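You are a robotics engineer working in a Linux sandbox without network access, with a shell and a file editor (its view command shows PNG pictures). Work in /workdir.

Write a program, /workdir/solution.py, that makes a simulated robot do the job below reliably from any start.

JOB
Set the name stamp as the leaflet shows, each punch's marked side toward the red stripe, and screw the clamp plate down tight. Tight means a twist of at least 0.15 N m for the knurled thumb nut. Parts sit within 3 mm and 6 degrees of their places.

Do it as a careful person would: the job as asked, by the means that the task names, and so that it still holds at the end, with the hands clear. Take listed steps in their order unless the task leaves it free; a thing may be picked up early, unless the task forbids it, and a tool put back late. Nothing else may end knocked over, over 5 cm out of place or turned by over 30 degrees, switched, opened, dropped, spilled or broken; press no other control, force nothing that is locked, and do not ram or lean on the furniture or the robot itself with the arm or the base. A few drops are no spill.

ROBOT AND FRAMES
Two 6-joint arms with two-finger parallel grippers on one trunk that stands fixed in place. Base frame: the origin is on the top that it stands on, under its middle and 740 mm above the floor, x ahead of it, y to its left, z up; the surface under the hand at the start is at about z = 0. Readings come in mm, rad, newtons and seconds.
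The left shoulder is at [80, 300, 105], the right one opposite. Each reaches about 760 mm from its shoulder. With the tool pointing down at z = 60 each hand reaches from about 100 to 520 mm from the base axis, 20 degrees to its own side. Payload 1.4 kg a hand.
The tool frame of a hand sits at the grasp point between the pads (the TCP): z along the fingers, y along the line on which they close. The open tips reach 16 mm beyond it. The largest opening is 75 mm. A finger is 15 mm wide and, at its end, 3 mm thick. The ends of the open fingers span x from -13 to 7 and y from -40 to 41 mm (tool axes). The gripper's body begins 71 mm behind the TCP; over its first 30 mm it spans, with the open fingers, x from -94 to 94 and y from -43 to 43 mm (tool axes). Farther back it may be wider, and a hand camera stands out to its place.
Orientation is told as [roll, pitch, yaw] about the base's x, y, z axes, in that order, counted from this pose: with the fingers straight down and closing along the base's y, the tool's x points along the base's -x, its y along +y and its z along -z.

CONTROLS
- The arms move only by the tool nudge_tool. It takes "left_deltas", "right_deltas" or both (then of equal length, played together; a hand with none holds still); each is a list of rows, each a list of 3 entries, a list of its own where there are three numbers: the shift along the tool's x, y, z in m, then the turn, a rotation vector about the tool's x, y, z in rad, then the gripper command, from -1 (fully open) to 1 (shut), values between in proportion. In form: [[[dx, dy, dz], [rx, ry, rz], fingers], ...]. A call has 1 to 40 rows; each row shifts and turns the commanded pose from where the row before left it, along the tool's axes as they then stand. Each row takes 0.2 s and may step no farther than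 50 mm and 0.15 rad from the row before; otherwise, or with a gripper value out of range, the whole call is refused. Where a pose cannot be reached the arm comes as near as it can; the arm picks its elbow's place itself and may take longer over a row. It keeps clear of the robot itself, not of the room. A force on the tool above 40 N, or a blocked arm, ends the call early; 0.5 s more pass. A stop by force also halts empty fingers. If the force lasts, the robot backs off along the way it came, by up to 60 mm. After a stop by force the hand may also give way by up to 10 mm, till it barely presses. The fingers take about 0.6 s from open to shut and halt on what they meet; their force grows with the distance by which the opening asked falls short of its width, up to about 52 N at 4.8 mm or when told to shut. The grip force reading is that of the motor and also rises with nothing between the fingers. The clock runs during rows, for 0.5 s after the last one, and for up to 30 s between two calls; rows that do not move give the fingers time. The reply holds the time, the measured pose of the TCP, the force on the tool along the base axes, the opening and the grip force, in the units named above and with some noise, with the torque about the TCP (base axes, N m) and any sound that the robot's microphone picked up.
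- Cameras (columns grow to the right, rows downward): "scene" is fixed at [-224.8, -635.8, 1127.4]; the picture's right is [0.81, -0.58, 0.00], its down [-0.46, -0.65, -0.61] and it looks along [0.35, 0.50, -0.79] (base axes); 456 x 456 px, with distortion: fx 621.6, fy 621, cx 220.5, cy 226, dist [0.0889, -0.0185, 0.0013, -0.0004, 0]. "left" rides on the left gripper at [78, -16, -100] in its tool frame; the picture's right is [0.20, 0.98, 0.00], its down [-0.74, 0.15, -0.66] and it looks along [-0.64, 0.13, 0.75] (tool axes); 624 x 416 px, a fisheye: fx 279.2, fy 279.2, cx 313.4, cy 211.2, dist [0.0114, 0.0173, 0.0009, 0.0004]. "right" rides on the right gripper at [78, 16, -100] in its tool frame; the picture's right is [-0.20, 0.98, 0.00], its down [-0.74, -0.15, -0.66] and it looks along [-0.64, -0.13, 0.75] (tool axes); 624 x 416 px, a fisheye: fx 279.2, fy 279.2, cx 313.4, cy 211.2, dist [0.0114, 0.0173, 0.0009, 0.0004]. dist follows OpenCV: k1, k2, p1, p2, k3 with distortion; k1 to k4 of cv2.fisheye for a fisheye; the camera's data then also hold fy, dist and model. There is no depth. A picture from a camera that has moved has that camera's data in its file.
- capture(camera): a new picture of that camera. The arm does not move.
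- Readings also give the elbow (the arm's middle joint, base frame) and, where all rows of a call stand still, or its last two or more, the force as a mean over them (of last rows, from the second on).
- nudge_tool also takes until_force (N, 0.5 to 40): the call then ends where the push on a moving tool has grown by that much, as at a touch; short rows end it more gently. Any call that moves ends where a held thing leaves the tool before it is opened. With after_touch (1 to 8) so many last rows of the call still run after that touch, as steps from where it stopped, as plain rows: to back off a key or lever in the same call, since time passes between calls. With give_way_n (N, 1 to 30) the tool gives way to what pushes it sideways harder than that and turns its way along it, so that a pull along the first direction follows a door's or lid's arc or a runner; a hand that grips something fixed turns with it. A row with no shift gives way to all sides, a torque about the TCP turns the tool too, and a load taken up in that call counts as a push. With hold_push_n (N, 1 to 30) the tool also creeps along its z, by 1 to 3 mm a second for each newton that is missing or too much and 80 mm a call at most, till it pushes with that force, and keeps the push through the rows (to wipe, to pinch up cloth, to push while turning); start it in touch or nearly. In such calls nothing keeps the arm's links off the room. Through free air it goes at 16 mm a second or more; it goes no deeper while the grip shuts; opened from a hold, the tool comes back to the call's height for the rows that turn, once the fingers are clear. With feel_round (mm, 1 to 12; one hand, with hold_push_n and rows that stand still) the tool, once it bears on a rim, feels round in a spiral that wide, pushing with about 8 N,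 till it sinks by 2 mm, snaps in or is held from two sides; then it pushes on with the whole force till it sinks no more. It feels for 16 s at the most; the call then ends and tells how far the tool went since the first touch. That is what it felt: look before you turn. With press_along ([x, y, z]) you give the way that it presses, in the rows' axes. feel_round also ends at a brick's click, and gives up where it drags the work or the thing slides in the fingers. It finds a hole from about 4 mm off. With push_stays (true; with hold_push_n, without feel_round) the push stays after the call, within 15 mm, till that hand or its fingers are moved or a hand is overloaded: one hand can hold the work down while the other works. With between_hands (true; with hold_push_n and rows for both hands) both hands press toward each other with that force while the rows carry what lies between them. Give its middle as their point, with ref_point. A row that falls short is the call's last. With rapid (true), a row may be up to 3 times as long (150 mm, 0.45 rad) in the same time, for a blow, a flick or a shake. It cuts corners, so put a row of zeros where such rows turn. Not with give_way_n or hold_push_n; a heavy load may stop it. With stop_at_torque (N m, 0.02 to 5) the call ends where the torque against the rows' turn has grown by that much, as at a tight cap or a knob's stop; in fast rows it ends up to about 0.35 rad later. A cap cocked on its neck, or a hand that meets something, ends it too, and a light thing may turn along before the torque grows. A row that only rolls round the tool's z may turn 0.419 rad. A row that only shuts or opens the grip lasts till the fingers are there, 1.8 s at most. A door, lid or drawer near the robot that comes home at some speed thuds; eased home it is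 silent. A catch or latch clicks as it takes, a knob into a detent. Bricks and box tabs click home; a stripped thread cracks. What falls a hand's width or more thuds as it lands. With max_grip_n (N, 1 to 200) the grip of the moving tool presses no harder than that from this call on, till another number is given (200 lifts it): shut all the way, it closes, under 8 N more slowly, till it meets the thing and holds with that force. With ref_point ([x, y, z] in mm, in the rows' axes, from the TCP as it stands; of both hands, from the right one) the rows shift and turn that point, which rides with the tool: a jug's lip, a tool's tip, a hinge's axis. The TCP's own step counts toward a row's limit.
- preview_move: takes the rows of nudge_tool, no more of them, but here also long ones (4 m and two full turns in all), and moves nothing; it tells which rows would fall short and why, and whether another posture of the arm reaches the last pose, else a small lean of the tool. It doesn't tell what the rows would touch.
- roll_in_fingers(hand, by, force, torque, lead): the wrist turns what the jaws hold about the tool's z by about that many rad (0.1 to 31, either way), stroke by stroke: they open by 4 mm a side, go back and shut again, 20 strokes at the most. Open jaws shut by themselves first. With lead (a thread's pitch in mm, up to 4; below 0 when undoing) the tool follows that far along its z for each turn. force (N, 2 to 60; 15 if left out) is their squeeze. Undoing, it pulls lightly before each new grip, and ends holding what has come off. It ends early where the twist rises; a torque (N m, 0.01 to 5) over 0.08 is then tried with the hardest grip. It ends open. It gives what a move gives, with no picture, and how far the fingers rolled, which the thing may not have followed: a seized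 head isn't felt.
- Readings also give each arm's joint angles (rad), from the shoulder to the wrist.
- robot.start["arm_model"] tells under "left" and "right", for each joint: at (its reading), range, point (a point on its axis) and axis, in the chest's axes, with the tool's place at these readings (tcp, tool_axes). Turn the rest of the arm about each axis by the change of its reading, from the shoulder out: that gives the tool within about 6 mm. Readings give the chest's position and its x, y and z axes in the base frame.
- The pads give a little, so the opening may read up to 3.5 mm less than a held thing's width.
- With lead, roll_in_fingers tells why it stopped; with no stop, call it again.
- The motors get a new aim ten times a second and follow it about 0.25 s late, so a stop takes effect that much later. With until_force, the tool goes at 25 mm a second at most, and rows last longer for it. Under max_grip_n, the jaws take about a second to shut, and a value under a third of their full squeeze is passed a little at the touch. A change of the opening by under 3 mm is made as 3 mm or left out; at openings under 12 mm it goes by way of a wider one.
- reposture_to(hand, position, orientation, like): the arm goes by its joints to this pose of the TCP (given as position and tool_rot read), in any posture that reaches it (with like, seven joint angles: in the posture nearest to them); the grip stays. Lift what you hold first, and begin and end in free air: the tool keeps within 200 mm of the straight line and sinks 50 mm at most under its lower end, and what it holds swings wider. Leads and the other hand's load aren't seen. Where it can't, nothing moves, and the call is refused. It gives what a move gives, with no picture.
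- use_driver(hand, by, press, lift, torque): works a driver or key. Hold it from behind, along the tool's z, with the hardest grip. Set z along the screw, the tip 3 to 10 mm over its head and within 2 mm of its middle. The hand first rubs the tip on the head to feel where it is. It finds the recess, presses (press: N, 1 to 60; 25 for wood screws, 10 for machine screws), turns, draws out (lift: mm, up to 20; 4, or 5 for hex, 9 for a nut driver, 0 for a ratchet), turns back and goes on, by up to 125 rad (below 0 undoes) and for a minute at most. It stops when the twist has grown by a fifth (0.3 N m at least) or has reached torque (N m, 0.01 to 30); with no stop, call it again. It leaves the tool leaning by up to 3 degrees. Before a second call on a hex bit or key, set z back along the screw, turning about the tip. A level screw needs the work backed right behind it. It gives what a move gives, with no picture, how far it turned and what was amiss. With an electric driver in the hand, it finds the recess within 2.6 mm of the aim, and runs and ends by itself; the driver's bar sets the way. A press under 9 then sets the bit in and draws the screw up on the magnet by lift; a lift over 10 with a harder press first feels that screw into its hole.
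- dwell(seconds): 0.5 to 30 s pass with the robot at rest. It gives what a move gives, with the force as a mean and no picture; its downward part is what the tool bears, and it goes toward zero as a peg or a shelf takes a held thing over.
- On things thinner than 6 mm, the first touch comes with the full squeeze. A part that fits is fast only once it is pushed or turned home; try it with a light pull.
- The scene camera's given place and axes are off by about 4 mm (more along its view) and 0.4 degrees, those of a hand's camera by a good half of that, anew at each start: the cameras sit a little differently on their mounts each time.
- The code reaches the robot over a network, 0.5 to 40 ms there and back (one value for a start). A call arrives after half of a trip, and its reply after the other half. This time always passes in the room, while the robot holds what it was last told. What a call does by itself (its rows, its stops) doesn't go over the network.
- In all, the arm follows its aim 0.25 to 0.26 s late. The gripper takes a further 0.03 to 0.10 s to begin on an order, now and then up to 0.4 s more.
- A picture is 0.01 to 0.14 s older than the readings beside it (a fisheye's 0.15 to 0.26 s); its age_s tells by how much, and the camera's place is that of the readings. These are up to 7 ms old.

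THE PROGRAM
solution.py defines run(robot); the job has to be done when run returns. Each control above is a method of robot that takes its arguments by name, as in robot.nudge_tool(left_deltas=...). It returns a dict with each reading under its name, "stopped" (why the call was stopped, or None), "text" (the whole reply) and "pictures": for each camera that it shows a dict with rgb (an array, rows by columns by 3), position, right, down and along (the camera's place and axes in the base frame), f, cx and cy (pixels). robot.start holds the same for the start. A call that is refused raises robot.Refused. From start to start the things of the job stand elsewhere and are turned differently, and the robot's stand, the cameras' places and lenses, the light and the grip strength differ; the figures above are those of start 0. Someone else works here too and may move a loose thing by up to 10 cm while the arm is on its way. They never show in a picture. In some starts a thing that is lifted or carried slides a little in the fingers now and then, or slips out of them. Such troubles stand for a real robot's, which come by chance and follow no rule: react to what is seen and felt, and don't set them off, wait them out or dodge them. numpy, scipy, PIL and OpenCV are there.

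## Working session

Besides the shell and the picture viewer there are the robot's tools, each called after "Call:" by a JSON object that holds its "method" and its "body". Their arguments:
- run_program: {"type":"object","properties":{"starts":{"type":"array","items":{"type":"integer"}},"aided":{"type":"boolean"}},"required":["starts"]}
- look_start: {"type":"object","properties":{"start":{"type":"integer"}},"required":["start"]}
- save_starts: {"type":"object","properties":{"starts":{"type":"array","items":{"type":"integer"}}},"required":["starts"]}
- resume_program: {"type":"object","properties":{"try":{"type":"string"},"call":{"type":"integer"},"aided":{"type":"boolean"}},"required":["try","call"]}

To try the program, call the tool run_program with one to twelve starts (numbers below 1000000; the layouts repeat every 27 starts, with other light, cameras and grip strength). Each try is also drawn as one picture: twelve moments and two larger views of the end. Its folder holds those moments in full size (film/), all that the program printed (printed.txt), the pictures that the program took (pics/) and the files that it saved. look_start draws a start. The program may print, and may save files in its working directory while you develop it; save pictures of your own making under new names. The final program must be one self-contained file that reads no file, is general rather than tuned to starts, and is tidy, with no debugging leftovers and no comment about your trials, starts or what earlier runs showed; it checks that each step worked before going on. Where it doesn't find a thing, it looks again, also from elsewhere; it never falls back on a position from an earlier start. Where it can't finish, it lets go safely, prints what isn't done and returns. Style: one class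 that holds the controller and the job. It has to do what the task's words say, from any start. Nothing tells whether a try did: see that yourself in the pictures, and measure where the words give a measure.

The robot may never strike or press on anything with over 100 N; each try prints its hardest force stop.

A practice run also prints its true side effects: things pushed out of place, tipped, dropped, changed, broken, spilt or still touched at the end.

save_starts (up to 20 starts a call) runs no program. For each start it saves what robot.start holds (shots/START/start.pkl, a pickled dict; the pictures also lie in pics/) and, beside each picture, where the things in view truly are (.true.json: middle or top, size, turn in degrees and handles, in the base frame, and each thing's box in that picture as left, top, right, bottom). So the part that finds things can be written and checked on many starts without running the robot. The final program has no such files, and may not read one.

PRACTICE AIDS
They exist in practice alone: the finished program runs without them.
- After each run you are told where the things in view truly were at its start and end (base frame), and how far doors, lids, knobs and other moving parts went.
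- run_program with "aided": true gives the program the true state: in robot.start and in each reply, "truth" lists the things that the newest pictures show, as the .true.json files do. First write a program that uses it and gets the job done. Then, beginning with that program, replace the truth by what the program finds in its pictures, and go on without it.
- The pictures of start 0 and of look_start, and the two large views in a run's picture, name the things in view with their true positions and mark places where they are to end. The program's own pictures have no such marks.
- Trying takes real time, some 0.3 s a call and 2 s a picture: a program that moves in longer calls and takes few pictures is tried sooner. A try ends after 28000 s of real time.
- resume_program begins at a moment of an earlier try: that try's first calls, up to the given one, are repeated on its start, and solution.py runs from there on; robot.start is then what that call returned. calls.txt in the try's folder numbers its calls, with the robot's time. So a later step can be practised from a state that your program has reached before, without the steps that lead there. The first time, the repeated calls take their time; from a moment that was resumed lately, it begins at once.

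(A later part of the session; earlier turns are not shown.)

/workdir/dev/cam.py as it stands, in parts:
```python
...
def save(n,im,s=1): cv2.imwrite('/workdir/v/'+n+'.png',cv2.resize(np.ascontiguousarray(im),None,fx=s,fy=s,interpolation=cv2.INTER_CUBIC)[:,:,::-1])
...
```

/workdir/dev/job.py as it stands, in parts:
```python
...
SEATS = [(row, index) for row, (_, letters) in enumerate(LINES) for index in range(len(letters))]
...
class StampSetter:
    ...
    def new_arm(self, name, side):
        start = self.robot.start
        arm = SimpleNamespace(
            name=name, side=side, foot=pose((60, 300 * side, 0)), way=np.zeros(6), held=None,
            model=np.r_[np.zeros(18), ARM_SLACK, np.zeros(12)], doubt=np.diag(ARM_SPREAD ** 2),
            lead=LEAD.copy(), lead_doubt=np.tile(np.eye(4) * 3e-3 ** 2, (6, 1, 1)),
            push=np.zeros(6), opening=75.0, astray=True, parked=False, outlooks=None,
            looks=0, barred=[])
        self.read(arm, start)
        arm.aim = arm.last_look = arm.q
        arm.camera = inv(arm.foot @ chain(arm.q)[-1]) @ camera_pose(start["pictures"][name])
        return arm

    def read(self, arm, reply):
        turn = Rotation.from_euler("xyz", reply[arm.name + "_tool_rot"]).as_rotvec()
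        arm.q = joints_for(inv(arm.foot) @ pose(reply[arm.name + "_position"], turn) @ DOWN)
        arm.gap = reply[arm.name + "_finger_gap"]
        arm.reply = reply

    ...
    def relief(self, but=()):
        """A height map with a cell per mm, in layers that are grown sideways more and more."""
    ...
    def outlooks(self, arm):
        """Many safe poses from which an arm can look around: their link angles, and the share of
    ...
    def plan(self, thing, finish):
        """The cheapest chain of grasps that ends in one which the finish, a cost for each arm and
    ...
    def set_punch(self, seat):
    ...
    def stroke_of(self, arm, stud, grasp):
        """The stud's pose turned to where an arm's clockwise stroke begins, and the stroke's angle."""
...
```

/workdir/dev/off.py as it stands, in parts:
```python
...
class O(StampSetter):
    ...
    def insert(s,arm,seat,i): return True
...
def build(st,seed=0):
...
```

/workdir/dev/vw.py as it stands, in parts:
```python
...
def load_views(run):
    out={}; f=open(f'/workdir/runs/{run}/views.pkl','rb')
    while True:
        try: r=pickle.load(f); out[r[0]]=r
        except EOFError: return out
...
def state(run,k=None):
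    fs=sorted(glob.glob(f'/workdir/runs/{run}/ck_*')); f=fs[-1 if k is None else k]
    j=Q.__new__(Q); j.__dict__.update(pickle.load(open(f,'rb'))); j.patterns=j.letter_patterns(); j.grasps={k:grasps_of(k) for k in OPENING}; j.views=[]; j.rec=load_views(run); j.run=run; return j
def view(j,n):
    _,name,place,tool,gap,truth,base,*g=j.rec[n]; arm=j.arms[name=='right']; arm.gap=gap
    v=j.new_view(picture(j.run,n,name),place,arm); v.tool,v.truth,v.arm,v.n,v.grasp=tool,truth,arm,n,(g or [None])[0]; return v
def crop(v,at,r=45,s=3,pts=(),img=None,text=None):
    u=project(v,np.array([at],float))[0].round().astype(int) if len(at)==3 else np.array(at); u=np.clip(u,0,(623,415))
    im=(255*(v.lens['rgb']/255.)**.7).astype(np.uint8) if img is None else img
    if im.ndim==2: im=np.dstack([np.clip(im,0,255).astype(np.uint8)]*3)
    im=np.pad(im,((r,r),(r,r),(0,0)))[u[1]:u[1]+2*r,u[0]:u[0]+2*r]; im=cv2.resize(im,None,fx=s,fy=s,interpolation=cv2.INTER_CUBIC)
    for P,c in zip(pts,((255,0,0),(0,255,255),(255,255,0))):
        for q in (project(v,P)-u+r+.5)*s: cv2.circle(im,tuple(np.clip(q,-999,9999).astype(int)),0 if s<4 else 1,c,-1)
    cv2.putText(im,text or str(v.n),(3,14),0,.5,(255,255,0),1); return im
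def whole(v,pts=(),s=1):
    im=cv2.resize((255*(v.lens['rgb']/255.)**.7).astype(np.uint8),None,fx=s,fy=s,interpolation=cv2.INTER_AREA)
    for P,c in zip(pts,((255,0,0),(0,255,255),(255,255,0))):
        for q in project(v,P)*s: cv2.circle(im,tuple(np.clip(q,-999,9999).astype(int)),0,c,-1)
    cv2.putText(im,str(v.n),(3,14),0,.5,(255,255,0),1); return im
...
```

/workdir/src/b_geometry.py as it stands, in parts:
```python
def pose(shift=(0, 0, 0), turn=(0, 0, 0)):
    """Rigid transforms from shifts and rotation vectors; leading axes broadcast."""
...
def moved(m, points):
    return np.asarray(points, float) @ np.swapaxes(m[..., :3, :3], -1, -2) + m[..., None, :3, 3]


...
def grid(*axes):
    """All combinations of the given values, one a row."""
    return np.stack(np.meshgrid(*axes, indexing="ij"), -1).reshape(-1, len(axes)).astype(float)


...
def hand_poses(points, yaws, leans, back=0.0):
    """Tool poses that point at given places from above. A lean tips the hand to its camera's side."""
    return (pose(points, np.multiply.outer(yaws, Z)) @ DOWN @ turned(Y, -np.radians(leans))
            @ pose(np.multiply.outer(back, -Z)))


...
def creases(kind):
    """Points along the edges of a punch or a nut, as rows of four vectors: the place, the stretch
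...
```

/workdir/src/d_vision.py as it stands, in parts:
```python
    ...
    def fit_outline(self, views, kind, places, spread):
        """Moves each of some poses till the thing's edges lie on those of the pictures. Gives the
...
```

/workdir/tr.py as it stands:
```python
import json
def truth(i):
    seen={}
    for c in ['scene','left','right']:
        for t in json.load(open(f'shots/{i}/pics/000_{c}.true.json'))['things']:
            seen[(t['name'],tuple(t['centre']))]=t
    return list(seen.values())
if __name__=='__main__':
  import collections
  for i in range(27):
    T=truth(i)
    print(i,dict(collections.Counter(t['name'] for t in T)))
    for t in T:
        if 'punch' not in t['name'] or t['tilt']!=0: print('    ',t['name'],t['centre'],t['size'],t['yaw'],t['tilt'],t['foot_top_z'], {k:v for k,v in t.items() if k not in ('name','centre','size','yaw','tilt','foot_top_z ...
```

```bash
cd /workdir && cat dev/vw.py | head -60; cat dev/t21.py | head -20; grep -n -B12 -m1 "a pose is out of reach" runs/020_start37/log.txt | cut -c1-180
```

```text
import sys,pickle,glob,json,time; sys.path[:0]=['/workdir/dev','/workdir']
from job import *
import cam
from PIL import Image
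np.set_printoptions(precision=2,suppress=True,linewidth=220)
class Q(StampSetter):
    def say(s,*a): print(*a)
def load_views(run):
    out={}; f=open(f'/workdir/runs/{run}/views.pkl','rb')
    while True:
        try: r=pickle.load(f); out[r[0]]=r
        except EOFError: return out
def picture(run,n,name):
    caps=[int(l.split()[0]) for l in open(f'/workdir/runs/{run}/calls.txt') if 'capture' in l]
    fs=sorted((f for f in glob.glob(f'/workdir/runs/{run}/pics/*.png') if not f.split('/')[-1].startswith('000')),key=lambda f:int(f.split('/')[-1].split('_')[0]))
    f=fs[caps.index(n)-len(caps)][:-4]; assert f.endswith(name),(f,len(fs),len(caps)); p=json.load(open(f+'.json')); p['rgb']=np.array(Image.open(f+'.png').convert('RGB')); return p
def state(run,k=None):
    fs=sorted(glob.glob(f'/workdir/runs/{run}/ck_*')); f=fs[-1 if k is None else k]
    j=Q.__new__(Q); j.__dict__.update(pickle.load(open(f,'rb'))); j.patterns=j.letter_patterns(); j.grasps={k:grasps_of(k) for k in OPENING}; j.views=[]; j.rec=load_views(run); j.run=run; return j
def view(j,n):
    _,name,place,tool,gap,truth,base,*g=j.rec[n]; arm=j.arms[name=='right']; arm.gap=gap
    v=j.new_view(picture(j.run,n,name),place,arm); v.tool,v.truth,v.arm,v.n,v.grasp=tool,truth,arm,n,(g or [None])[0]; return v
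def crop(v,at,r=45,s=3,pts=(),img=None,text=None):
    u=project(v,np.array([at],float))[0].round().astype(int) if len(at)==3 else np.array(at); u=np.clip(u,0,(623,415))
    im=(255*(v.lens['rgb']/255.)**.7).astype(np.uint8) if img is None else img
    if im.ndim==2: im=np.dstack([np.clip(im,0,255).astype(np.uint8)]*3)
    im=np.pad(im,((r,r),(r,r),(0,0)))[u[1]:u[1]+2*r,u[0]:u[0]+2*r]; im=cv2.resize(im,None,fx=s,fy=s,interpolation=cv2.INTER_CUBIC)
    for P,c in zip(pts,((255,0,0),(0,255,255),(255,255,0))):
        for q in (project(v,P)-u+r+.5)*s: cv2.circle(im,tuple(np.clip(q,-999,9999).astype(int)),0 if s<4 else 1,c,-1)
    cv2.putText(im,text or str(v.n),(3,14),0,.5,(255,255,0),1); return im
def whole(v,pts=(),s=1):
    im=cv2.resize((255*(v.lens['rgb']/255.)**.7).astype(np.uint8),None,fx=s,fy=s,interpolation=cv2.INTER_AREA)
    for P,c in zip(pts,((255,0,0),(0,255,255),(255,255,0))):
        for q in project(v,P)*s: cv2.circle(im,tuple(np.clip(q,-999,9999).astype(int)),0,c,-1)
    cv2.putText(im,str(v.n),(3,14),0,.5,(255,255,0),1); return im
if __name__=='__main__':
    j=state(sys.argv[1]); ns=[n for n in j.rec if any((int(a.split('-')[0])<=n<=int(a.split('-')[-1])) for a in sys.argv[4:])]
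    if sys.argv[2]=='tip': cam.save('a',cam.grid([crop(v,moved(v.tool,[10*Z])[0],70,2) for v in (view(j,n) for n in ns)],int(sys.argv[3])))
    else: cam.save('a',cam.grid([whole(view(j,n),s=float(sys.argv[2])) for n in ns],int(sys.argv[3])))
import sys; sys.path[:0]=['/workdir/dev']
from vw import *
def field(v):
    im=np.log(cv2.GaussianBlur(v.lens['rgb'].astype(np.float32),(0,0),0.9)+20)
    g=cv2.Sobel(im,-1,1,0)/8+1j*cv2.Sobel(im,-1,0,1)/8
    f=(g*g).sum(-1); m=abs(f)
    return f/(m+1e-9)*np.sqrt(m)/(np.sqrt(m)+M0)*v.clear
M0=0.05
def fit(j,views,kind,places,spread=(3,3,0,0,0,.15)):
    rows=creases(kind); middles=moved(places,rows[:,0]).mean(1,keepdims=True)
    for scale in (1,1,.6,.6,.35,.35,.2,.1):
        steps=j.random.normal(size=(len(places),max(12,80//len(places)),6)); steps[:,0]=0
        tried=about(middles,twisted(steps*scale*spread))@places[:,None]
        total=count=0; whole=0
        for v in views:
            sight=moved(inv(places),v.pose[None,:3,3])-rows[:,0]
            facing=(np.einsum('pnk,nfk->pnf',sight,rows[:,2:]).max(-1)>0.1*norm(sight,axis=-1))
            d=(project(v,moved(places,rows[:,0]+rows[:,1]))-project(v,moved(places,rows[:,0])))@(1,1j)
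            at=project(v,moved(tried,rows[:,0])); 
            blur=scale*900/np.median(norm(sight,axis=-1))/2
1806-3421 7911    at grasp [-0.21 -0.32  1.55  0.45  0.5  -0.1 ]
1807-3422 7912    holds 24.4 [-0.1  -0.02  1.87  0.45  0.56 -0.21]
1808-3427 7925    put [-0.5   0.1   0.79]
1809-3431 7931 strays punch []
1810-3431 7931 strays nut [([-93.0, -144.0], 157)]
1811-3433 7934   examine nut [ -92.79 -143.5    19.9 ] 2 match 0.72 rival 0.00 free 0.86 [ -93.06 -143.42    9.2 ] [0. 0. 1.] [ -92.96 -141.69    8.97] [-0.02 -0.16  0.99]
1812-3433 7934 things K(-19,-276) L(-20,-228) E(-20,-180) nut(-93,-142)
1813-3433 7934   plan nut [ -93. -142.] inf direct left 0
1814-3433 7934   rescue nut [ -93.04 -142.56   14.25] 6.2 right 350.0257814874628 10.0 6.0 9.414965634474662
1815-3436 7947    measure nut None [ 0.21  0.21 -0.04 -0.14 -0.01 -0.84] 0.66
1816-3437 7951    at grasp [ 0.45 -0.03  1.39  0.42 -0.2  -0.17]
1817-3438 7953    holds 24.9 [ 0.66 -0.17  1.56  0.42 -0.2  -0.17]
1818:3439 7955 TROUBLE the right nut a pose is out of reach
```

```bash
cd /workdir && cat > /tmp/t.py <<'EOF'
import sys; sys.path[:0]=['/workdir/dev']
from vw import *
j=state('020_start45')
for n in (505,512,514,523,525,528,537,539,1117):
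    v=j.rec[n]; T=v[5]
    pl=[t for t in T if t['name']=='clamp plate'][0]
    tool=v[3]
    print(n,pl['centre'],pl.get('tilt'),pl.get('yaw'), 'tool',tool[:3,3], 'tipz',moved(tool,[(7,28,16),(-6,28,16)])[:,2], [t['centre'][2] for t in T if 'punch' in t['name']] if n==525 else '')
cam.save('a',cam.grid([whole(view(j,n)) for n in (525,1117)],2))
j=state('020_start37')
v=j.rec[3436]; print(v[3]); arm=j.arms[1]
EOF
python3 /tmp/t.py
```

```text
505 [210.0, 0.0, 22.0] 0 -90.0 tool [-86.25   4.34  78.93] tipz [61.59 64.88] 
512 [209.0, 1.0, 55.0] 1 -91.0 tool [-86.01   4.14  67.55] tipz [50.1  53.32] 
514 [326.0, 3.0, 52.0] 1 -90.0 tool [30.29  5.5  65.24] tipz [47.64 50.78] 
523 [325.0, 1.0, 36.0] 1 -90.0 tool [30.    3.89 49.43] tipz [31.88 35.13] 
525 [325.0, 1.0, 35.0] 0 -90.0 tool [29.62  3.31 48.21] tipz [30.93 34.29] [31.0, 31.0, 31.0, 31.0, 31.0, 31.0, 31.0, 31.0, 31.0, 31.0, 31.0, 31.0, 31.0]
528 [326.0, 0.0, 57.0] 1 -90.0 tool [30.5   3.35 70.59] tipz [53.44 56.83] 
537 [326.0, -1.0, 37.0] 0 -90.0 tool [30.24  2.46 50.51] tipz [33.18 36.42] 
539 [326.0, 0.0, 35.0] 1 -90.0 tool [30.    2.6  48.21] tipz [31.07 34.47] 
1117 [325.0, 0.0, 34.0] 0 -90.0 tool [29.55 -2.54 47.94] tipz [30.82 34.18] 
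[[  -0.96    0.18    0.19  -91.52]
 [   0.18    0.98   -0.03 -140.92]
 [  -0.19    0.01   -0.98   81.73]
 [   0.      0.      0.      1.  ]]
```

View /workdir/v/a.png

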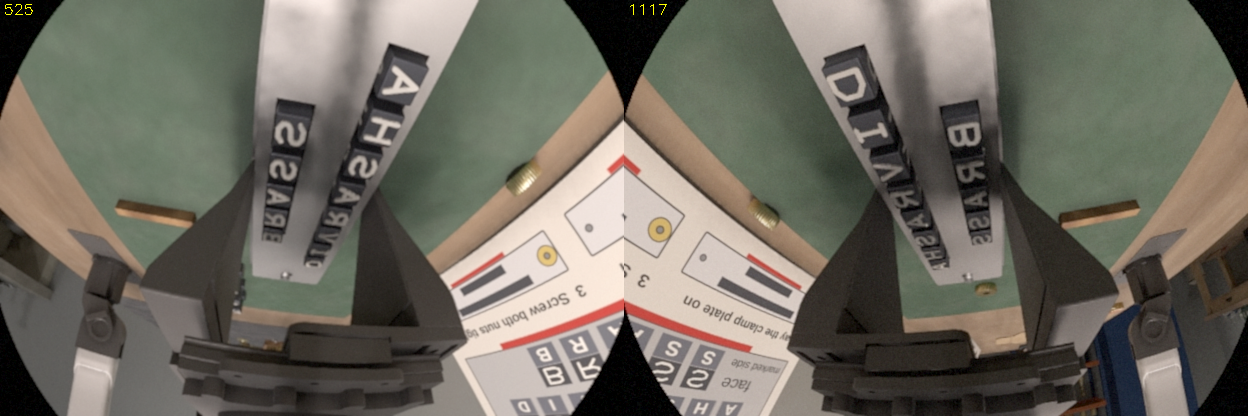

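```bash
cd /workdir && for f in runs/019_start6 runs/020_start{35,52,37}; do grep -B2 "!! .*held thing left" $f/log.txt | grep -v "^--" | cut -c1-90 | awk '{printf "%s | ", $0} NR%3==0{print ""}'; done | sed 's/  */ /g' | cut -c1-260; echo; sed -n '/== the right nut/,$p' runs/020_start17/log.txt | cut -c1-190 | head -32
```

```text
195 459 at grasp [0.34 0.2 0.03 0.08 0.28 0.3 ] | 196 460 holds 11.2 [ 0.18 -0.12 0.35 0.18 0.17 0.24] | 198 462 !! stopped in row 7 (left hand): the held thing left the tool; the commanded pos | 
232 532 at grasp [0.25 0.56 0.1 0.14 0.01 0.11] | 233 533 holds 14.0 [0.16 0.84 0.05 0.03 0.01 0.11] | 235 536 !! stopped in row 9 (left hand): the held thing left the tool; the commanded pos | 
682 1302 at grasp [-0.01 -0.57 1.24 0.26 0.07 -0.19] | 683 1303 holds 11.2 [-0.01 -0.57 1.24 0.26 0.07 -0.19] | 686 1310 !! stopped in row 21 (right hand): the held thing left the tool; the commanded | 
193 419 at grasp [ 0.4 -0.23 1.13 0.42 0.53 0.13] | 194 421 holds 11.2 [ 0.31 -0.15 1.44 0.41 0.53 0.01] | 195 424 !! stopped in row 8 (left hand): the held thing left the tool; the commanded pos | 
381 917 at grasp [ 0.68 0.01 -0.99 -0.48 0.12 0.13] | 382 918 holds 14.0 [ 0.96 -0.37 -1.29 -0.26 0.35 -0. ] | 383 921 !! stopped in row 6 (right hand): the held thing left the tool; the commanded po | 
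527 1295 at grasp [ 0.37 0.03 0.46 -0.03 -0.13 -0.24] | 528 1297 holds 55.4 [ 0.71 0.32 0.58 -0.16 -0.13 -0.29] | 529 1299 !! stopped in row 7 (left hand): the held thing left the tool; the commanded po | 
239 603 at grasp [0.53 0.18 1.46 0.03 0.14 0.09] | 240 604 holds 10.8 [ 0.85 -0.13 1.07 -0.09 0.3 0.25] | 241 607 !! stopped in row 8 (left hand): the held thing left the tool; the commanded pos | 
587 1433 at grasp [-0.35 0.61 0.17 0.01 0.08 -0.08] | 588 1434 holds 13.9 [ 0.27 0.63 0.61 0.01 0.19 -0.14] | 589 1437 !! stopped in row 7 (left hand): the held thing left the tool; the commanded po | 
410 933 at grasp [-0.77 0.15 -0.56 0.22 0.23 0.04] | 411 934 holds 10.8 [-0.65 0.03 -0.51 0.25 0.34 0.18] | 413 940 !! stopped in row 6 (left hand): the held thing left the tool; the commanded pos | 
1612 3790 at grasp [-0.13 0.6 0.68 -0.14 0.13 0.17] | 1613 3792 holds 24.2 [-1.81 0.95 0.5 -0.05 0.14 -0.29] | 1614 3794 !! stopped in row 7 (left hand): the held thing left the tool; the commanded p | 

527 1301 == the right nut real 2002 cpu 157
527 1301   plan nut [161. 147.] 20.0 left 60.0 1.5 -> [-100.    4.] [ 0.   -0.71  0.71] 1 111
531 1327    measure nut None [ 0.71  2.16 -1.81  0.    8.84 10.54] 0.43
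531 1327 TROUBLE the right nut the nut is no longer where it was seen
539 1342 strays punch []
539 1342 strays nut [([166.0, 148.0], 141)]
539 1342   examine nut [165.93 148.16  13.18] 3 match 0.59 rival 0.00 free 0.68 [161.5  148.31   8.01] [ 0.64 -0.01  0.77] [162.86 147.6    6.04] [0.5  0.05 0.87]
539 1342 things K(-19,-276) L(-19,-228) E(-19,-180) nut~(161,148)
539 1342   plan nut [161. 148.] 21.9 left 60.0 1.5 -> [-113.    4.] [ 0.24 -0.66  0.71] 1 61
543 1367    measure nut None [ 0.17  0.3  -0.25 -0.   -2.21 -2.63] 0.42
543 1367 TROUBLE the right nut the nut is no longer where it was seen
549 1379 strays punch []
549 1379 strays nut [([166.0, 148.0], 140)]
549 1379   examine nut [166.   147.96  13.13] 2 match 0.61 rival 0.00 free 0.69 [161.68 147.14   8.01] [0.64 0.07 0.77] [162.72 147.81   6.06] [0.52 0.   0.85]
549 1379 things K(-19,-276) L(-19,-228) E(-19,-180) nut~(162,147)
549 1379   plan nut [162. 147.] 23.5 right 70.0 1.5 -> [107.  -4.] [ 0.24 -0.66  0.71] 1 51
554 1404    measure nut None [-0.81  0.65 -0.54 -0.   -3.56 -4.24] 0.67
558 1413    at grasp [-0.04 -0.62 -0.09  0.04 -0.13 -0.  ]
559 1415    holds 24.3 [-0.54  2.04 -0.49 -0.57 -0.26 -0.05]
565 1429    put [ 0.52  0.36 -0.73]
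570 1436 strays punch []
570 1436 strays nut [([104.0, -2.0], 163)]
572 1439   examine nut [104.26  -1.63  19.9 ] 2 match 0.80 rival 0.00 free 0.80 [106.16  -1.93   9.2 ] [0. 0. 1.] [106.06  -1.91   9.54] [0.   0.01 1.  ]
572 1439 things K(-19,-276) L(-19,-228) E(-19,-180) nut(106,-2)
572 1439   plan nut [106.  -2.] 5.1 direct right 0.0 0.0
575 1448    measure nut None [-0.18 -0.72 -0.    0.    0.   10.06] 0.62
577 1455    at grasp [-0.25  0.02  1.35 -0.11  0.15 -0.17]
578 1456    holds 24.7 [-0.22 -0.47  1.47  0.01  0.02 -0.28]
583 1465    over stud [0.08 0.35 2.9 ]
584 1467    on stud [ 1.05  0.42 -1.2 ]
585 1475    turned [ 0.83  0.41 -2.2 ]
586 1476    pulled [-0.49  0.43 -2.08] 24.3
```

```bash
cd /workdir && grep -h -B1 "TROUBLE.*no longer" runs/020_start{35,52,45}/log.txt | grep measure | cut -c1-120; sed -n '/== punch 5 of line 1/,/== punch 6 of line 1/p' runs/020_start52/log.txt | cut -c1-150 | head -70
```

```text
347 801    measure punch None [ 6.05  0.65  4.12 -0.   -0.08  0.01] 0.18
543 1325    measure plate None [ 3.3   0.02  0.   -0.    0.    0.37] 0.15
554 1348    measure plate None [ 2.96 -0.39  0.   -0.   -0.    0.25] 0.17
565 1373    measure plate None [ 2.71  0.01  0.   -0.    0.    0.25] 0.18
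576 1396    measure plate None [ 3.3   0.53  0.   -0.   -0.    0.31] 0.15
587 1421    measure plate None [ 3.02 -0.5   0.   -0.   -0.    0.28] 0.17
598 1448    measure plate None [ 2.7   0.01 -0.   -0.    0.    0.27] 0.17
609 1470    measure plate None [ 2.84 -0.38  0.   -0.    0.    0.28] 0.17
316 780    measure punch A [ 7.78 -2.05  0.    0.    0.    3.17] 0.34
376 938    measure punch H [ 0.28  0.62  0.    0.    0.   -0.28] 0.75
1214 2523    measure nut None [ 0.38 -0.72  0.61  0.    2.15  2.57] 0.45
1224 2568    measure nut None [-1.77 -0.11 -0.4  -2.86  5.56 11.31] 0.43
1236 2602    measure nut None [-0.29 -0.15  0.05 -0.44  2.79  5.26] 0.45
1254 2658    measure nut None [-0.61  0.05  0.07 -1.24 -3.92 -8.25] 0.4
1269 2707    measure nut None [-1.37  0.88 -0.45 -0.29  8.53 17.55] 0.42
234 592 == punch 5 of line 1 real 959 cpu 123
234 592   plan A [-32. 149.] 8.5 direct left 20.0 1.5
234 592   plan A [-137. -325.] 9.0 direct right 25.0 0.0
234 592   plan A [ 33. 314.] 8.5 direct left 20.0 1.5
237 598    measure punch A [-0.34  0.44  0.    0.    0.    0.65] 0.97
239 603    at grasp [0.53 0.18 1.46 0.03 0.14 0.09]
240 604    holds 10.8 [ 0.85 -0.13  1.07 -0.09  0.3   0.25]
241 607   !! stopped in row 8 (left hand): the held thing left the tool; the commanded pose is now the measured one
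241 607 TROUBLE punch 5 of line 1 stopped in row 8 (left hand): the held thing left the tool; the commanded pose is now the measured one
251 629 strays punch [([-40.0, 121.0], 82)]
251 629   examine punch [-40.15 120.76  24.2 ] 3 match 0.53 rival 0.31 free 0.53 [-41.84 134.56  19.62] [ 0.15 -0.98 -0.16] [-41.84 134.56  19.62] [ 0
251 629 strays nut [([-83.0, 441.0], 16)]
251 629   mark S [ 37.95 231.95] -1 0.021117331 0.64
251 629 things R(-74,335) S(38,232) A(-137,-325) K(-19,-276) E(-19,-180) B(141,-124) S(99,-48) H(157,-252) L(-19,-228) A(34,314) nut(92,228) nut(130,-
251 629   plan A [-137. -325.] 11.7 direct right 25.0 0.0
251 629   plan A [ 34. 314.] 8.7 direct left 30.0 0.0
254 642    measure punch A [-0.1   0.51  0.    0.    0.    0.3 ] 0.97
255 646    at grasp [-0.52 -0.55 -0.33 -0.2  -0.07 -0.39]
256 647    holds 11.2 [-0.47 -0.55 -0.25 -0.2  -0.18 -0.4 ]
265 667    over [3.31 3.52 9.91] [ 10.32 -12.33  -0.06]
266 670    dipped [4.31 4.37 9.11] [ 10.57 -12.69   0.29]
267 674    cornered [4.34 4.4  9.03] [ 10.8 -14.2  -0.2]
268 678    upright [ 6.86  7.59 13.12] [ 1.38 -2.05  0.38]
268 678    down [ 6.86  7.59 13.12] [ 1.38 -2.05  0.38]
277 693    over [5.06 8.81 8.95] [ 11.07 -12.85  -0.11]
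278 696    dipped [ 6.48 13.6   5.76] [ 12.01 -13.02   0.79]
279 700    cornered [5.33 9.   9.77] [ 14.65 -13.06  -1.38]
280 704    upright [ 9.83 15.82 12.38] [ 3.59 -0.84 -0.03]
280 704    down [ 9.83 15.82 12.38] [ 3.59 -0.84 -0.03]
289 719    over [ 2.39  0.61 -0.64] [  8.65 -10.22   0.12]
290 720    dipped [ 1.91  1.16 -0.42] [  9.99 -12.13   0.25]
291 722    cornered [ 1.71  0.92 -0.88] [ 10.37 -12.82   0.2 ]
292 726    upright [-0.71 -0.16 -0.37] [-0.12  0.56 -0.1 ]
293 728    down [ 1.48 -0.35 -0.56] [-1.   -1.95  0.26]
302 744    over [3.97 3.31 7.67] [  9.51 -12.64   0.32]
303 746    dipped [4.1  3.73 4.5 ] [ 10.14 -12.52   0.13]
304 749    cornered [2.86 5.38 7.04] [ 13.88 -12.85  -1.29]
305 754    upright [4.63 5.75 9.21] [ 1.98 -0.12 -1.13]
305 754    down [4.63 5.75 9.21] [ 1.98 -0.12 -1.13]
305 754 TROUBLE punch 5 of line 1 the punch does not go into its pocket
311 770    put [ 8.87 -1.5   9.58]
313 775   plan A [-137. -325.] 13.6 direct right 0
313 775   plan A [121.  14.] 9.1 direct left 20.0 1.5
316 780    measure punch A [ 7.78 -2.05  0.    0.    0.    3.17] 0.34
316 780 TROUBLE punch 5 of line 1 the punch is no longer where it was seen
326 809 strays punch []
326 809 strays nut [([233.0, 162.0], 109), ([238.0, -279.0], 211)]
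326 809 things R(-74,335) S(38,232) A(-137,-325) K(-19,-276) E(-19,-180) B(141,-124) S(98,-48) H(157,-252) L(-19,-228) nut(92,228) nut(130,-84) S(93,-
326 809   plan A [-137. -325.] 14.2 direct right 0
326 809   plan A [123.  23.] 11.8 direct left 15.0 1.5
329 825    measure punch A [-0.03  0.6   0.    0.    0.    0.44] 0.98
334 834    at grasp [-0.53 -0.25  0.13  0.14  0.04 -0.23]
335 836    holds 10.8 [-0.34 -0.11  0.18  0.14  0.04 -0.23]
340 847    over [2.97 2.81 2.44] [  9.89 -11.7    0.  ]
341 849    dipped [ 3.38  3.5  -2.05] [  9.96 -12.21   0.12]
342 851    cornered [ 0.51  1.03 -3.06] [ 10.23 -12.22  -0.06]
343 855    upright [-0.77 -0.61 -4.17] [-0.2  -0.1  -0.07]
344 857    down [  0.76   0.95 -11.08] [ 0.18 -0.14  0.11]
347 861    measure punch A [-0.88 -0.2   0.    0.    0.   -0.22] 0.97
347 861 == punch 6 of line 1 real 1368 cpu 145
```

```bash
cd /workdir && cat > dev/t30.py <<'EOF'
import sys; sys.path[:0]=['/workdir/dev']
from vw import *
def origin(rec):
    T=next(r[5] for r in rec.values() if r[5]); 
    for r in rec.values():
        h=[t for t in (r[5] or []) if t['name']=='stamp holder']
        if h: return np.array([h[0]['centre'][0]-30,h[0]['centre'][1],0])
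def held_cases(run):
    rec=load_views(run); o=origin(rec); out=[]
    for n,r in rec.items():
        if r[7] is None or not r[5]: continue
        P=r[3]@r[7]; kind='plate' if r[4]>50 else 'nut' if r[4]>20 else 'punch'
        c=moved(P,[{'plate':3,'nut':5.2,'punch':15.6}[kind]*Z])[0]
        ts=[t for t in r[5] if kind in t['name']]
        if not ts: continue
        t=min(ts,key=lambda t:norm(np.array(t['centre'])-o-c))
        out.append((n,kind,np.array(t['centre'])-o-c,t['tilt']-np.degrees(np.arccos(P[2,2])),r))
    return out
if __name__=='__main__':
  for run in sys.argv[1:]:
    cs=held_cases(run); D=np.array([c[2] for c in cs]); print(run,len(cs),'median',np.median(D,0),'mad',np.median(abs(D-np.median(D,0)),0))
    for n,kind,d,tilt,r in cs:
        if norm(d-np.median(D,0))>3 or abs(tilt)>5: print('    ',n,kind,d,'tool',d@r[3][:3,:3],'tilt %.0f'%tilt,r[4])
EOF
python3 dev/t30.py 019_start5 019_start6 020_start{17,30,35,42,52,29,31,37} 2>&1 | cut -c1-130
```

```text
Traceback (most recent call last):
  File "/workdir/dev/t30.py", line 21, in <module>
    cs=held_cases(run); D=np.array([c[2] for c in cs]); print(run,len(cs),'median',np.median(D,0),'mad',np.median(abs(D-np.median(
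  File "/workdir/dev/t30.py", line 16, in held_cases
    t=min(ts,key=lambda t:norm(np.array(t['centre'])-o-c))
  File "/workdir/dev/t30.py", line 16, in <lambda>
    t=min(ts,key=lambda t:norm(np.array(t['centre'])-o-c))
                               ~~~~~~~~~~~~~~~~~~~~~^~
TypeError: unsupported operand type(s) for -: 'float' and 'NoneType'
```

```bash
cd /workdir && python3 - <<'EOF'
import re
s=open('dev/t30.py').read()
s=s.replace("""        h=[t for t in (r[5] or []) if t['name']=='stamp holder']
        if h: return np.array([h[0]['centre'][0]-30,h[0]['centre'][1],0])""","""        h=[t for t in (r[5] or []) if t['name']=='clamp plate']
        if h: return np.array([h[0]['centre'][0]+85,h[0]['centre'][1],0])""")
open('dev/t30.py','w').write(s)
EOF
python3 dev/t30.py 019_start5 019_start6 020_start{17,30,35,42,52,29,31,37} 2>&1 | cut -c1-130
```

```text
019_start5 51 median [ 0.31 -0.01 -0.25] mad [0.28 0.39 0.48]
019_start6 75 median [ 0.1  -0.11 -0.1 ] mad [0.5  0.39 0.45]
     122 punch [-0.57  3.18 -3.08] tool [0.91 1.62 4.05] tilt 1 13.9
     369 punch [3.67 1.   0.71] tool [-3.12  2.2   0.7 ] tilt -0 11.2
     487 punch [-0.08 -0.23 -3.63] tool [ 0.77 -0.2   3.55] tilt -0 14.0
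     784 plate [ 0.93 -1.22 -2.84] tool [-0.43  0.97  3.06] tilt -1 55.4
     793 plate [-0.57 -0.3  -4.74] tool [ 0.98 -0.49  4.66] tilt 0 55.3
020_start17 28 median [-0.05 -0.08 -0.46] mad [0.3  0.46 0.53]
     563 nut [-0.03 -2.03  1.42] tool [-2.24 -0.83 -0.66] tilt -6 24.3
020_start30 26 median [-0.06  0.2  -0.32] mad [0.2  0.44 0.45]
020_start35 20 median [ 0.15 -0.28 -0.27] mad [0.16 0.28 0.37]
020_start42 35 median [-0.06  0.05 -0.16] mad [0.4  0.53 0.37]
     214 punch [ 0.1  -2.89  0.95] tool [-2.77  0.21  1.24] tilt 0 11.0
020_start52 40 median [ 0.93 -0.48 -0.4 ] mad [0.61 0.57 0.72]
     259 punch [  2.31  -2.57 -14.37] tool [ 7.83 -0.14 12.54] tilt -4 10.8
     271 punch [  3.04  -0.94 -14.05] tool [ 8.94  0.37 11.3 ] tilt -5 10.8
     283 punch [  1.98  -1.22 -13.86] tool [ 8.37 -0.55 11.28] tilt -8 10.8
     296 punch [  1.69  -2.7  -11.81] tool [ 5.82 -0.07 10.76] tilt -4 10.8
     309 punch [  1.73   0.01 -11.7 ] tool [ 4.62 -0.74 10.86] tilt -1 10.8
     572 nut [122.23  52.4  -47.72] tool [-104.59  -81.86   48.17] tilt -99 32.5
020_start29 27 median [-0.34  0.27 -0.03] mad [0.29 0.49 0.38]
020_start31 32 median [-0.14  0.01 -0.05] mad [0.26 0.46 0.31]
020_start37 179 median [ 0.84  0.16 -0.25] mad [0.42 0.48 0.43]
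     329 punch [  1.79  -2.16 -10.55] tool [ 4.64 -0.02  9.88] tilt -3 10.8
     341 punch [  2.37  -1.15 -10.7 ] tool [5.76 0.46 9.39] tilt -5 10.8
     353 punch [ 1.21 -1.09 -9.08] tool [ 4.5  -0.41  8.04] tilt -7 10.8
     365 punch [ 1.14 -0.71 -9.02] tool [ 4.72 -0.33  7.8 ] tilt -6 10.8
     379 punch [-0.05 -0.42 -9.45] tool [ 4.35 -0.85  8.35] tilt 6 10.8
     749 nut [ 0.47  0.02 -0.29] tool [-0.29  0.39  0.26] tilt 10 24.4
     1268 nut [ 4.25  0.49 -1.96] tool [-4.05 -0.58  2.32] tilt 1 24.9
     2097 nut [ 0.5  -0.01 -3.68] tool [-0.38 -0.33  3.68] tilt -1 24.2
     2350 nut [ 0.54  1.85 -3.49] tool [-0.59 -1.79  3.51] tilt 1 24.6
     3023 nut [ 3.04 -1.15  4.21] tool [ 3.14 -1.55 -4.01] tilt 2 24.9
     3194 nut [-0.14  1.63  3.03] tool [ 1.25  0.57 -3.16] tilt 3 24.2
     3292 nut [ 1.23  0.92 -4.66] tool [-0.11 -1.52  4.67] tilt -0 24.2
```

```bash
cd /workdir && cat > /tmp/t.py <<'EOF'
import sys; sys.path[:0]=['/workdir/dev']
from t30 import *
ims=[]
for run,ns in (('020_start52',(259,338)),('020_start37',(329,2097,3292)),('019_start6',(122,487,793))):
    j=state(run)
    for n in ns:
        n=min(j.rec,key=lambda m:abs(m-n)+1000*(j.rec[m][7] is None))
        v=view(j,n); P=v.tool@v.grasp; kind='plate' if j.rec[n][4]>50 else 'nut' if j.rec[n][4]>20 else 'punch'
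        ims.append(crop(v,moved(v.tool,[12*Z])[0],50,3,[moved(P,creases(kind)[:,0])] if kind!='plate' else []))
cam.save('a',cam.grid(ims,4))
EOF
python3 /tmp/t.py
```

```text
(no output)
```

View /workdir/v/a.png

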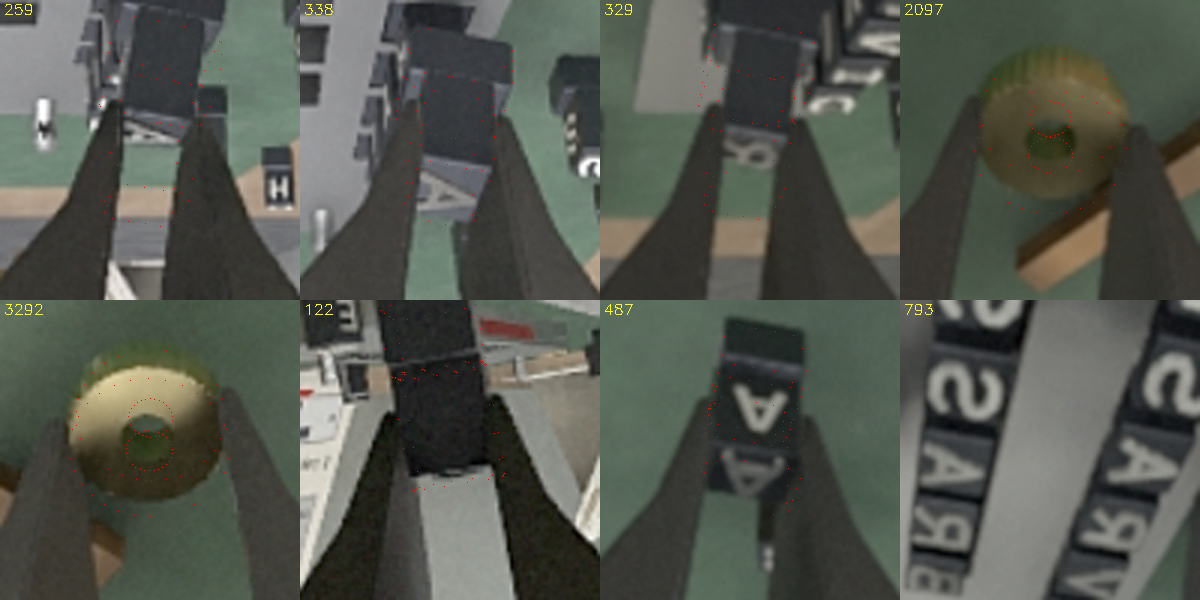

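```bash
cd /workdir && cat > /tmp/t.py <<'EOF'
import sys; sys.path[:0]=['/workdir/dev']
from t30 import *
rows=[]
for run in sys.argv[1:]:
    j=state(run); cs=held_cases(run); med=np.median([c[2] for c in cs],0)
    for i,(n,kind,d,tilt,r) in enumerate(cs):
        if kind=='plate' or norm(d)>30 or (norm(d-med)<3 and len(cs)>45 and i%3): continue
        v=view(j,n); P=v.tool@v.grasp
        starts=pose(np.outer(-np.arange(-1,19,1.),Z))@P
        pl,m=j.fit_outline([v],kind,starts,(.3,.3,1,0,0,0))
        p0,m0=j.fit_outline([v],kind,P[None],(.3,.3,.5,0,0,0))
        rows.append((kind,d[2],(pl[0]-P)[2,3],m[0],m0[0]))
        if abs(d[2])>2.5 or abs((pl[0]-P)[2,3]-d[2])>2: print(run,n,kind,'true %.1f fit %.1f m %.2f m0 %.2f'%rows[-1][1:],'up',P[2,2].round(2),'lean %.0f'%np.degrees(np.arcsin(-v.tool[2,0])))
for k in ('punch','nut'):
    R=np.array([r[1:] for r in rows if r[0]==k]); print(k,len(R),np.percentile(R[:,1]-R[:,0],[5,25,50,75,95]),np.percentile(R[:,2],[5,25,50,75,95]))
EOF
(timeout 550 python3 /tmp/t.py 020_start{52,37,17,30} > /tmp/o1 & timeout 550 python3 /tmp/t.py 019_start6 020_start{42,35,29,31} >/tmp/o2; wait); cat /tmp/o1 /tmp/o2 | cut -c1-120
```

```text
020_start52 181 punch true 0.5 fit -1.8 m 0.58 m0 0.58 up 1.0 lean -14
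020_start52 259 punch true -14.4 fit -11.8 m 0.49 m0 0.12 up 0.96 lean 41
020_start52 271 punch true -14.1 fit -12.6 m 0.42 m0 0.19 up 0.96 lean 41
020_start52 283 punch true -13.9 fit -12.0 m 0.42 m0 0.16 up 0.96 lean 41
020_start52 296 punch true -11.8 fit -10.1 m 0.61 m0 0.16 up 0.97 lean 41
020_start52 309 punch true -11.7 fit -11.0 m 0.58 m0 0.26 up 1.0 lean 31
020_start52 406 punch true -0.9 fit -3.0 m 0.44 m0 0.43 up 1.0 lean 24
020_start52 632 punch true -1.7 fit -3.7 m 0.41 m0 0.42 up 1.0 lean -44
020_start52 651 punch true 0.0 fit -2.0 m 0.41 m0 0.41 up 0.96 lean 7
020_start52 687 punch true 0.4 fit -7.7 m 0.34 m0 0.31 up 0.97 lean 36
020_start52 740 punch true -2.0 fit -11.9 m 0.41 m0 0.33 up 0.96 lean 13
020_start37 114 punch true -0.0 fit -20.6 m 0.09 m0 0.05 up 1.0 lean -25
020_start37 286 punch true -0.2 fit 2.4 m 0.35 m0 0.35 up 0.96 lean 13
020_start37 329 punch true -10.5 fit -8.6 m 0.49 m0 0.23 up 0.97 lean 36
020_start37 341 punch true -10.7 fit -9.1 m 0.36 m0 0.22 up 0.96 lean 37
020_start37 353 punch true -9.1 fit -9.0 m 0.47 m0 0.18 up 0.97 lean 36
020_start37 365 punch true -9.0 fit -7.7 m 0.49 m0 0.20 up 0.97 lean 35
020_start37 379 punch true -9.4 fit -9.4 m 0.62 m0 0.30 up 1.0 lean 26
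020_start37 1268 nut true -2.0 fit 0.6 m 0.54 m0 0.56 up 1.0 lean 5
020_start37 2097 nut true -3.7 fit -2.9 m 0.55 m0 0.55 up 1.0 lean 0
020_start37 2350 nut true -3.5 fit -4.2 m 0.56 m0 0.54 up 1.0 lean 2
020_start37 3023 nut true 4.2 fit 2.9 m 0.44 m0 0.45 up 1.0 lean -2
020_start37 3194 nut true 3.0 fit 1.8 m 0.58 m0 0.59 up 1.0 lean 6
020_start37 3292 nut true -4.7 fit -4.1 m 0.57 m0 0.57 up 1.0 lean -5
020_start17 110 punch true 0.4 fit -22.5 m 0.33 m0 0.27 up 0.96 lean 7
020_start17 167 punch true 0.3 fit -18.7 m 0.37 m0 0.35 up 0.97 lean 31
020_start17 328 punch true -1.1 fit -9.3 m 0.48 m0 0.44 up 1.0 lean -30
020_start30 120 punch true 0.4 fit -2.1 m 0.51 m0 0.52 up 1.0 lean 0
020_start30 152 punch true 0.5 fit -1.6 m 0.38 m0 0.38 up 0.96 lean 2
punch 81 [-8.25 -1.57 -0.56  0.38  1.73] [0.29 0.35 0.4  0.49 0.58]
nut 64 [-1.14 -0.59 -0.09  0.45  1.09] [0.45 0.5  0.56 0.58 0.64]
019_start6 87 punch true -2.6 fit -2.6 m 0.59 m0 0.59 up 1.0 lean 55
019_start6 122 punch true -3.1 fit -1.1 m 0.54 m0 0.56 up 1.0 lean 55
019_start6 234 punch true 0.2 fit -5.0 m 0.67 m0 0.62 up -0.16 lean -44
019_start6 487 punch true -3.6 fit -4.7 m 0.57 m0 0.56 up 1.0 lean 10
019_start6 712 punch true -0.1 fit 2.3 m 0.23 m0 0.23 up -0.0 lean 45
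020_start42 64 punch true 0.1 fit -2.1 m 0.41 m0 0.41 up 0.96 lean 3
020_start42 92 punch true -0.4 fit 2.1 m 0.42 m0 0.41 up 1.0 lean 20
020_start42 180 punch true 0.3 fit -22.7 m 0.32 m0 0.29 up 0.96 lean 8
020_start42 332 punch true -0.5 fit -9.1 m 0.32 m0 0.27 up 0.97 lean 16
020_start42 438 punch true 0.9 fit -4.8 m 0.50 m0 0.46 up -0.01 lean -30
020_start42 457 punch true -0.6 fit -9.3 m 0.22 m0 0.22 up 1.0 lean -49
020_start42 472 punch true -0.2 fit -17.6 m 0.26 m0 0.29 up 0.97 lean 41
020_start42 541 nut true -0.0 fit -8.9 m 0.41 m0 0.41 up 1.0 lean 0
020_start35 131 punch true -0.4 fit -17.1 m 0.38 m0 0.36 up 0.96 lean -12
020_start35 149 punch true -0.4 fit -17.3 m 0.36 m0 0.33 up 0.97 lean -7
020_start35 472 punch true -2.1 fit -4.7 m 0.27 m0 0.26 up 0.97 lean -11
020_start29 66 punch true 0.3 fit -7.8 m 0.36 m0 0.37 up 0.97 lean 21
020_start29 132 punch true 0.2 fit -4.2 m 0.39 m0 0.39 up 1.0 lean -45
020_start29 204 punch true 0.1 fit -24.7 m 0.29 m0 0.26 up 0.96 lean 8
020_start29 303 punch true 0.8 fit -2.8 m 0.36 m0 0.36 up 0.97 lean -12
020_start29 314 punch true 0.8 fit -2.4 m 0.37 m0 0.37 up 0.96 lean -12
020_start29 374 punch true -0.1 fit 2.0 m 0.27 m0 0.27 up 0.96 lean 3
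020_start31 88 punch true 0.2 fit -6.9 m 0.39 m0 0.37 up 0.97 lean 26
020_start31 292 punch true 0.5 fit -1.5 m 0.31 m0 0.31 up 0.97 lean -12
020_start31 434 punch true 0.1 fit -2.1 m 0.47 m0 0.47 up 1.0 lean -44
020_start31 575 nut true -1.8 fit 0.8 m 0.75 m0 0.75 up 1.0 lean -10
punch 111 [-8.58 -1.6  -0.58  0.31  1.79] [0.26 0.33 0.38 0.45 0.58]
nut 10 [-5.43 -0.66 -0.28  0.13  1.77] [0.36 0.39 0.47 0.56 0.69]
```

```bash
cd /workdir && cat > /tmp/o.py <<'EOF'
import sys,resource; sys.path.insert(0,'dev')
from off import *
m=lambda t:print(t,resource.getrusage(0).ru_maxrss//1024,'MB',round(time.process_time(),1))
m('import')
j,L=build(14); m('build')
j.outlooks(j.arms[0]); m('outlooks')
j.relief(); m('relief')
j.set_punch(SEATS[0]); m('p0')
t=[t for t in j.things if t.kind=='punch' and not t.letter][1]
import cProfile,pstats
f=np.where(abs(j.grasps['punch'].leans-15)<15,0,np.inf)[None].repeat(2,0)
cProfile.run('j.plan(t,f)','/tmp/prof'); m('plan')
pstats.Stats('/tmp/prof').sort_stats('cumtime').print_stats(10)
EOF
python3 /tmp/o.py | cut -c1-150 | grep -v '^$'
```

```text
import 78 MB 1.2
build 123 MB 3.7Traceback (most recent call last):
  File "/tmp/o.py", line 6, in <module>
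    j.outlooks(j.arms[0]); m('outlooks')
    ~~~~~~~~~~^^^^^^^^^^^
  File "/workdir/dev/job.py", line 1058, in outlooks
    shown = self.framed(arm.window, tools @ arm.camera, marks[:, :3])
                        ^^^^^^^^^^
AttributeError: 'types.SimpleNamespace' object has no attribute 'window'
```

```bash
cd /workdir && sed -i 's/^j.outlooks(j.arms\[0\])/j.mount_camera(j.arms[0]); j.outlooks(j.arms[0])/' /tmp/o.py && python3 /tmp/o.py | cut -c1-150 | grep -v '^$'
```

```text
import 78 MB 0.8
build 124 MB 2.8
outlooks 174 MB 3.5
relief 174 MB 3.6
p0 189 MB 3.9
plan 463 MB 11.3
Fri Dec 25 08:59:08 2026    /tmp/prof
         40839 function calls in 7.698 seconds
   Ordered by: cumulative time
   List reduced from 170 to 10 due to restriction <10>
   ncalls  tottime  percall  cumtime  percall filename:lineno(function)
        1    0.000    0.000    7.698    7.698 {built-in method builtins.exec}
        1    0.004    0.004    7.698    7.698 <string>:1(<module>)
        1    0.098    0.098    7.694    7.694 /workdir/dev/job.py:1300(plan)
       62    1.714    0.028    2.695    0.043 /workdir/dev/job.py:352(best_route)
        4    0.164    0.041    2.604    0.651 /workdir/dev/job.py:1232(effort)
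      190    0.038    0.000    2.140    0.011 /workdir/dev/job.py:1276(add_crowding)
      190    0.969    0.005    2.047    0.011 /workdir/dev/job.py:926(clearance)
        4    0.173    0.043    1.869    0.467 /workdir/dev/job.py:1249(room_from_body)
     1370    1.444    0.001    1.444    0.001 {method 'reduce' of 'numpy.ufunc' objects}
     1201    0.021    0.000    1.347    0.001 {method 'min' of 'numpy.ndarray' objects}
```

```bash
cd /workdir && cat > /tmp/o.py <<'EOF'
import sys; sys.path.insert(0,'dev')
from off import *
j,L=build(0); j.base=np.eye(4)
pos=sorted({tuple(np.round([t for t in truth(i) if t['name']=='clamp plate'][0]['centre'][:2])) for i in range(27)}); print(pos)
for x in (325,375,390):
  for y in (-162,-112,-62,-12,0,38,62,112,162,212,262):
    print(x,y,[[round(float(j.stroke_of(a,pose((x,y,43)),hand_poses(9*Z,0,l,10))[1]),1) for l in (0,10,20)] for a in j.arms])
EOF
python3 /tmp/o.py; grep -h -A1 "   down" runs/020_*/log.txt runs/019_*/log.txt | grep measure | sed 's/.*\] //' | sort -n | head -12 | tr '\n' ' '
```

```text
[(np.float64(210.0), np.float64(-100.0)), (np.float64(210.0), np.float64(-50.0)), (np.float64(210.0), np.float64(0.0)), (np.float64(210.0), np.float64(50.0)), (np.float64(210.0), np.float64(100.0)), (np.float64(260.0), np.float64(-50.0)), (np.float64(260.0), np.float64(0.0)), (np.float64(260.0), np.float64(50.0)), (np.float64(260.0), np.float64(100.0)), (np.float64(260.0), np.float64(150.0))]
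325 -162 [[0.0, 0.0, 1.2], [4.2, 4.0, 3.7]]
325 -112 [[0.0, 1.0, 2.7], [4.2, 4.0, 3.8]]
325 -62 [[1.0, 4.0, 3.4], [4.1, 4.0, 3.8]]
325 -12 [[4.1, 3.9, 3.8], [4.1, 4.0, 3.8]]
325 0 [[4.1, 4.0, 3.8], [4.1, 3.9, 3.8]]
325 38 [[4.1, 4.0, 3.8], [1.8, 4.0, 3.7]]
325 62 [[4.2, 4.0, 3.8], [1.0, 3.9, 3.4]]
325 112 [[4.2, 4.0, 3.8], [0.0, 1.0, 2.7]]
325 162 [[4.2, 4.0, 3.8], [0.0, 0.0, 1.2]]
325 212 [[4.2, 4.0, 3.7], [0.0, 0.0, 0.0]]
325 262 [[4.2, 4.0, 3.7], [0.0, 0.0, 0.0]]
375 -162 [[0.0, 0.0, 0.0], [4.2, 4.0, 3.8]]
375 -112 [[0.0, 0.0, 1.9], [4.1, 3.9, 3.8]]
375 -62 [[0.2, 2.4, 2.8], [4.1, 3.9, 3.8]]
375 -12 [[1.1, 4.0, 3.5], [4.1, 3.9, 3.7]]
375 0 [[1.5, 3.9, 3.6], [1.4, 4.0, 3.6]]
375 38 [[4.1, 4.0, 3.8], [0.6, 3.5, 3.2]]
375 62 [[4.1, 4.0, 3.8], [0.2, 2.4, 2.9]]
375 112 [[4.1, 4.0, 3.8], [0.0, 0.0, 1.9]]
375 162 [[4.1, 4.0, 3.7], [0.0, 0.0, 0.0]]
375 212 [[4.2, 4.0, 3.8], [0.0, 0.0, 0.0]]
375 262 [[4.2, 4.0, 3.8], [0.0, 0.0, 0.0]]
390 -162 [[0.0, 0.0, 0.0], [4.1, 3.9, 3.8]]
390 -112 [[0.0, 0.0, 1.5], [4.1, 4.0, 3.8]]
390 -62 [[0.0, 1.0, 2.7], [4.1, 4.0, 3.8]]
390 -12 [[0.8, 3.9, 3.3], [1.3, 4.0, 3.6]]
390 0 [[1.0, 4.0, 3.4], [1.1, 3.9, 3.4]]
390 38 [[4.1, 4.0, 3.8], [0.4, 2.9, 3.0]]
390 62 [[4.1, 4.0, 3.8], [0.0, 1.0, 2.7]]
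390 112 [[4.1, 4.0, 3.8], [0.0, 0.0, 1.5]]
390 162 [[4.1, 4.0, 3.8], [0.0, 0.0, 0.0]]
390 212 [[4.1, 3.9, 3.7], [0.0, 0.0, 0.0]]
390 262 [[4.1, 4.0, 3.7], [0.0, 0.0, 0.0]]
0.73 0.74 0.74 0.74 0.75 0.75 0.78 0.79 0.79 0.8 0.8 0.8 
```

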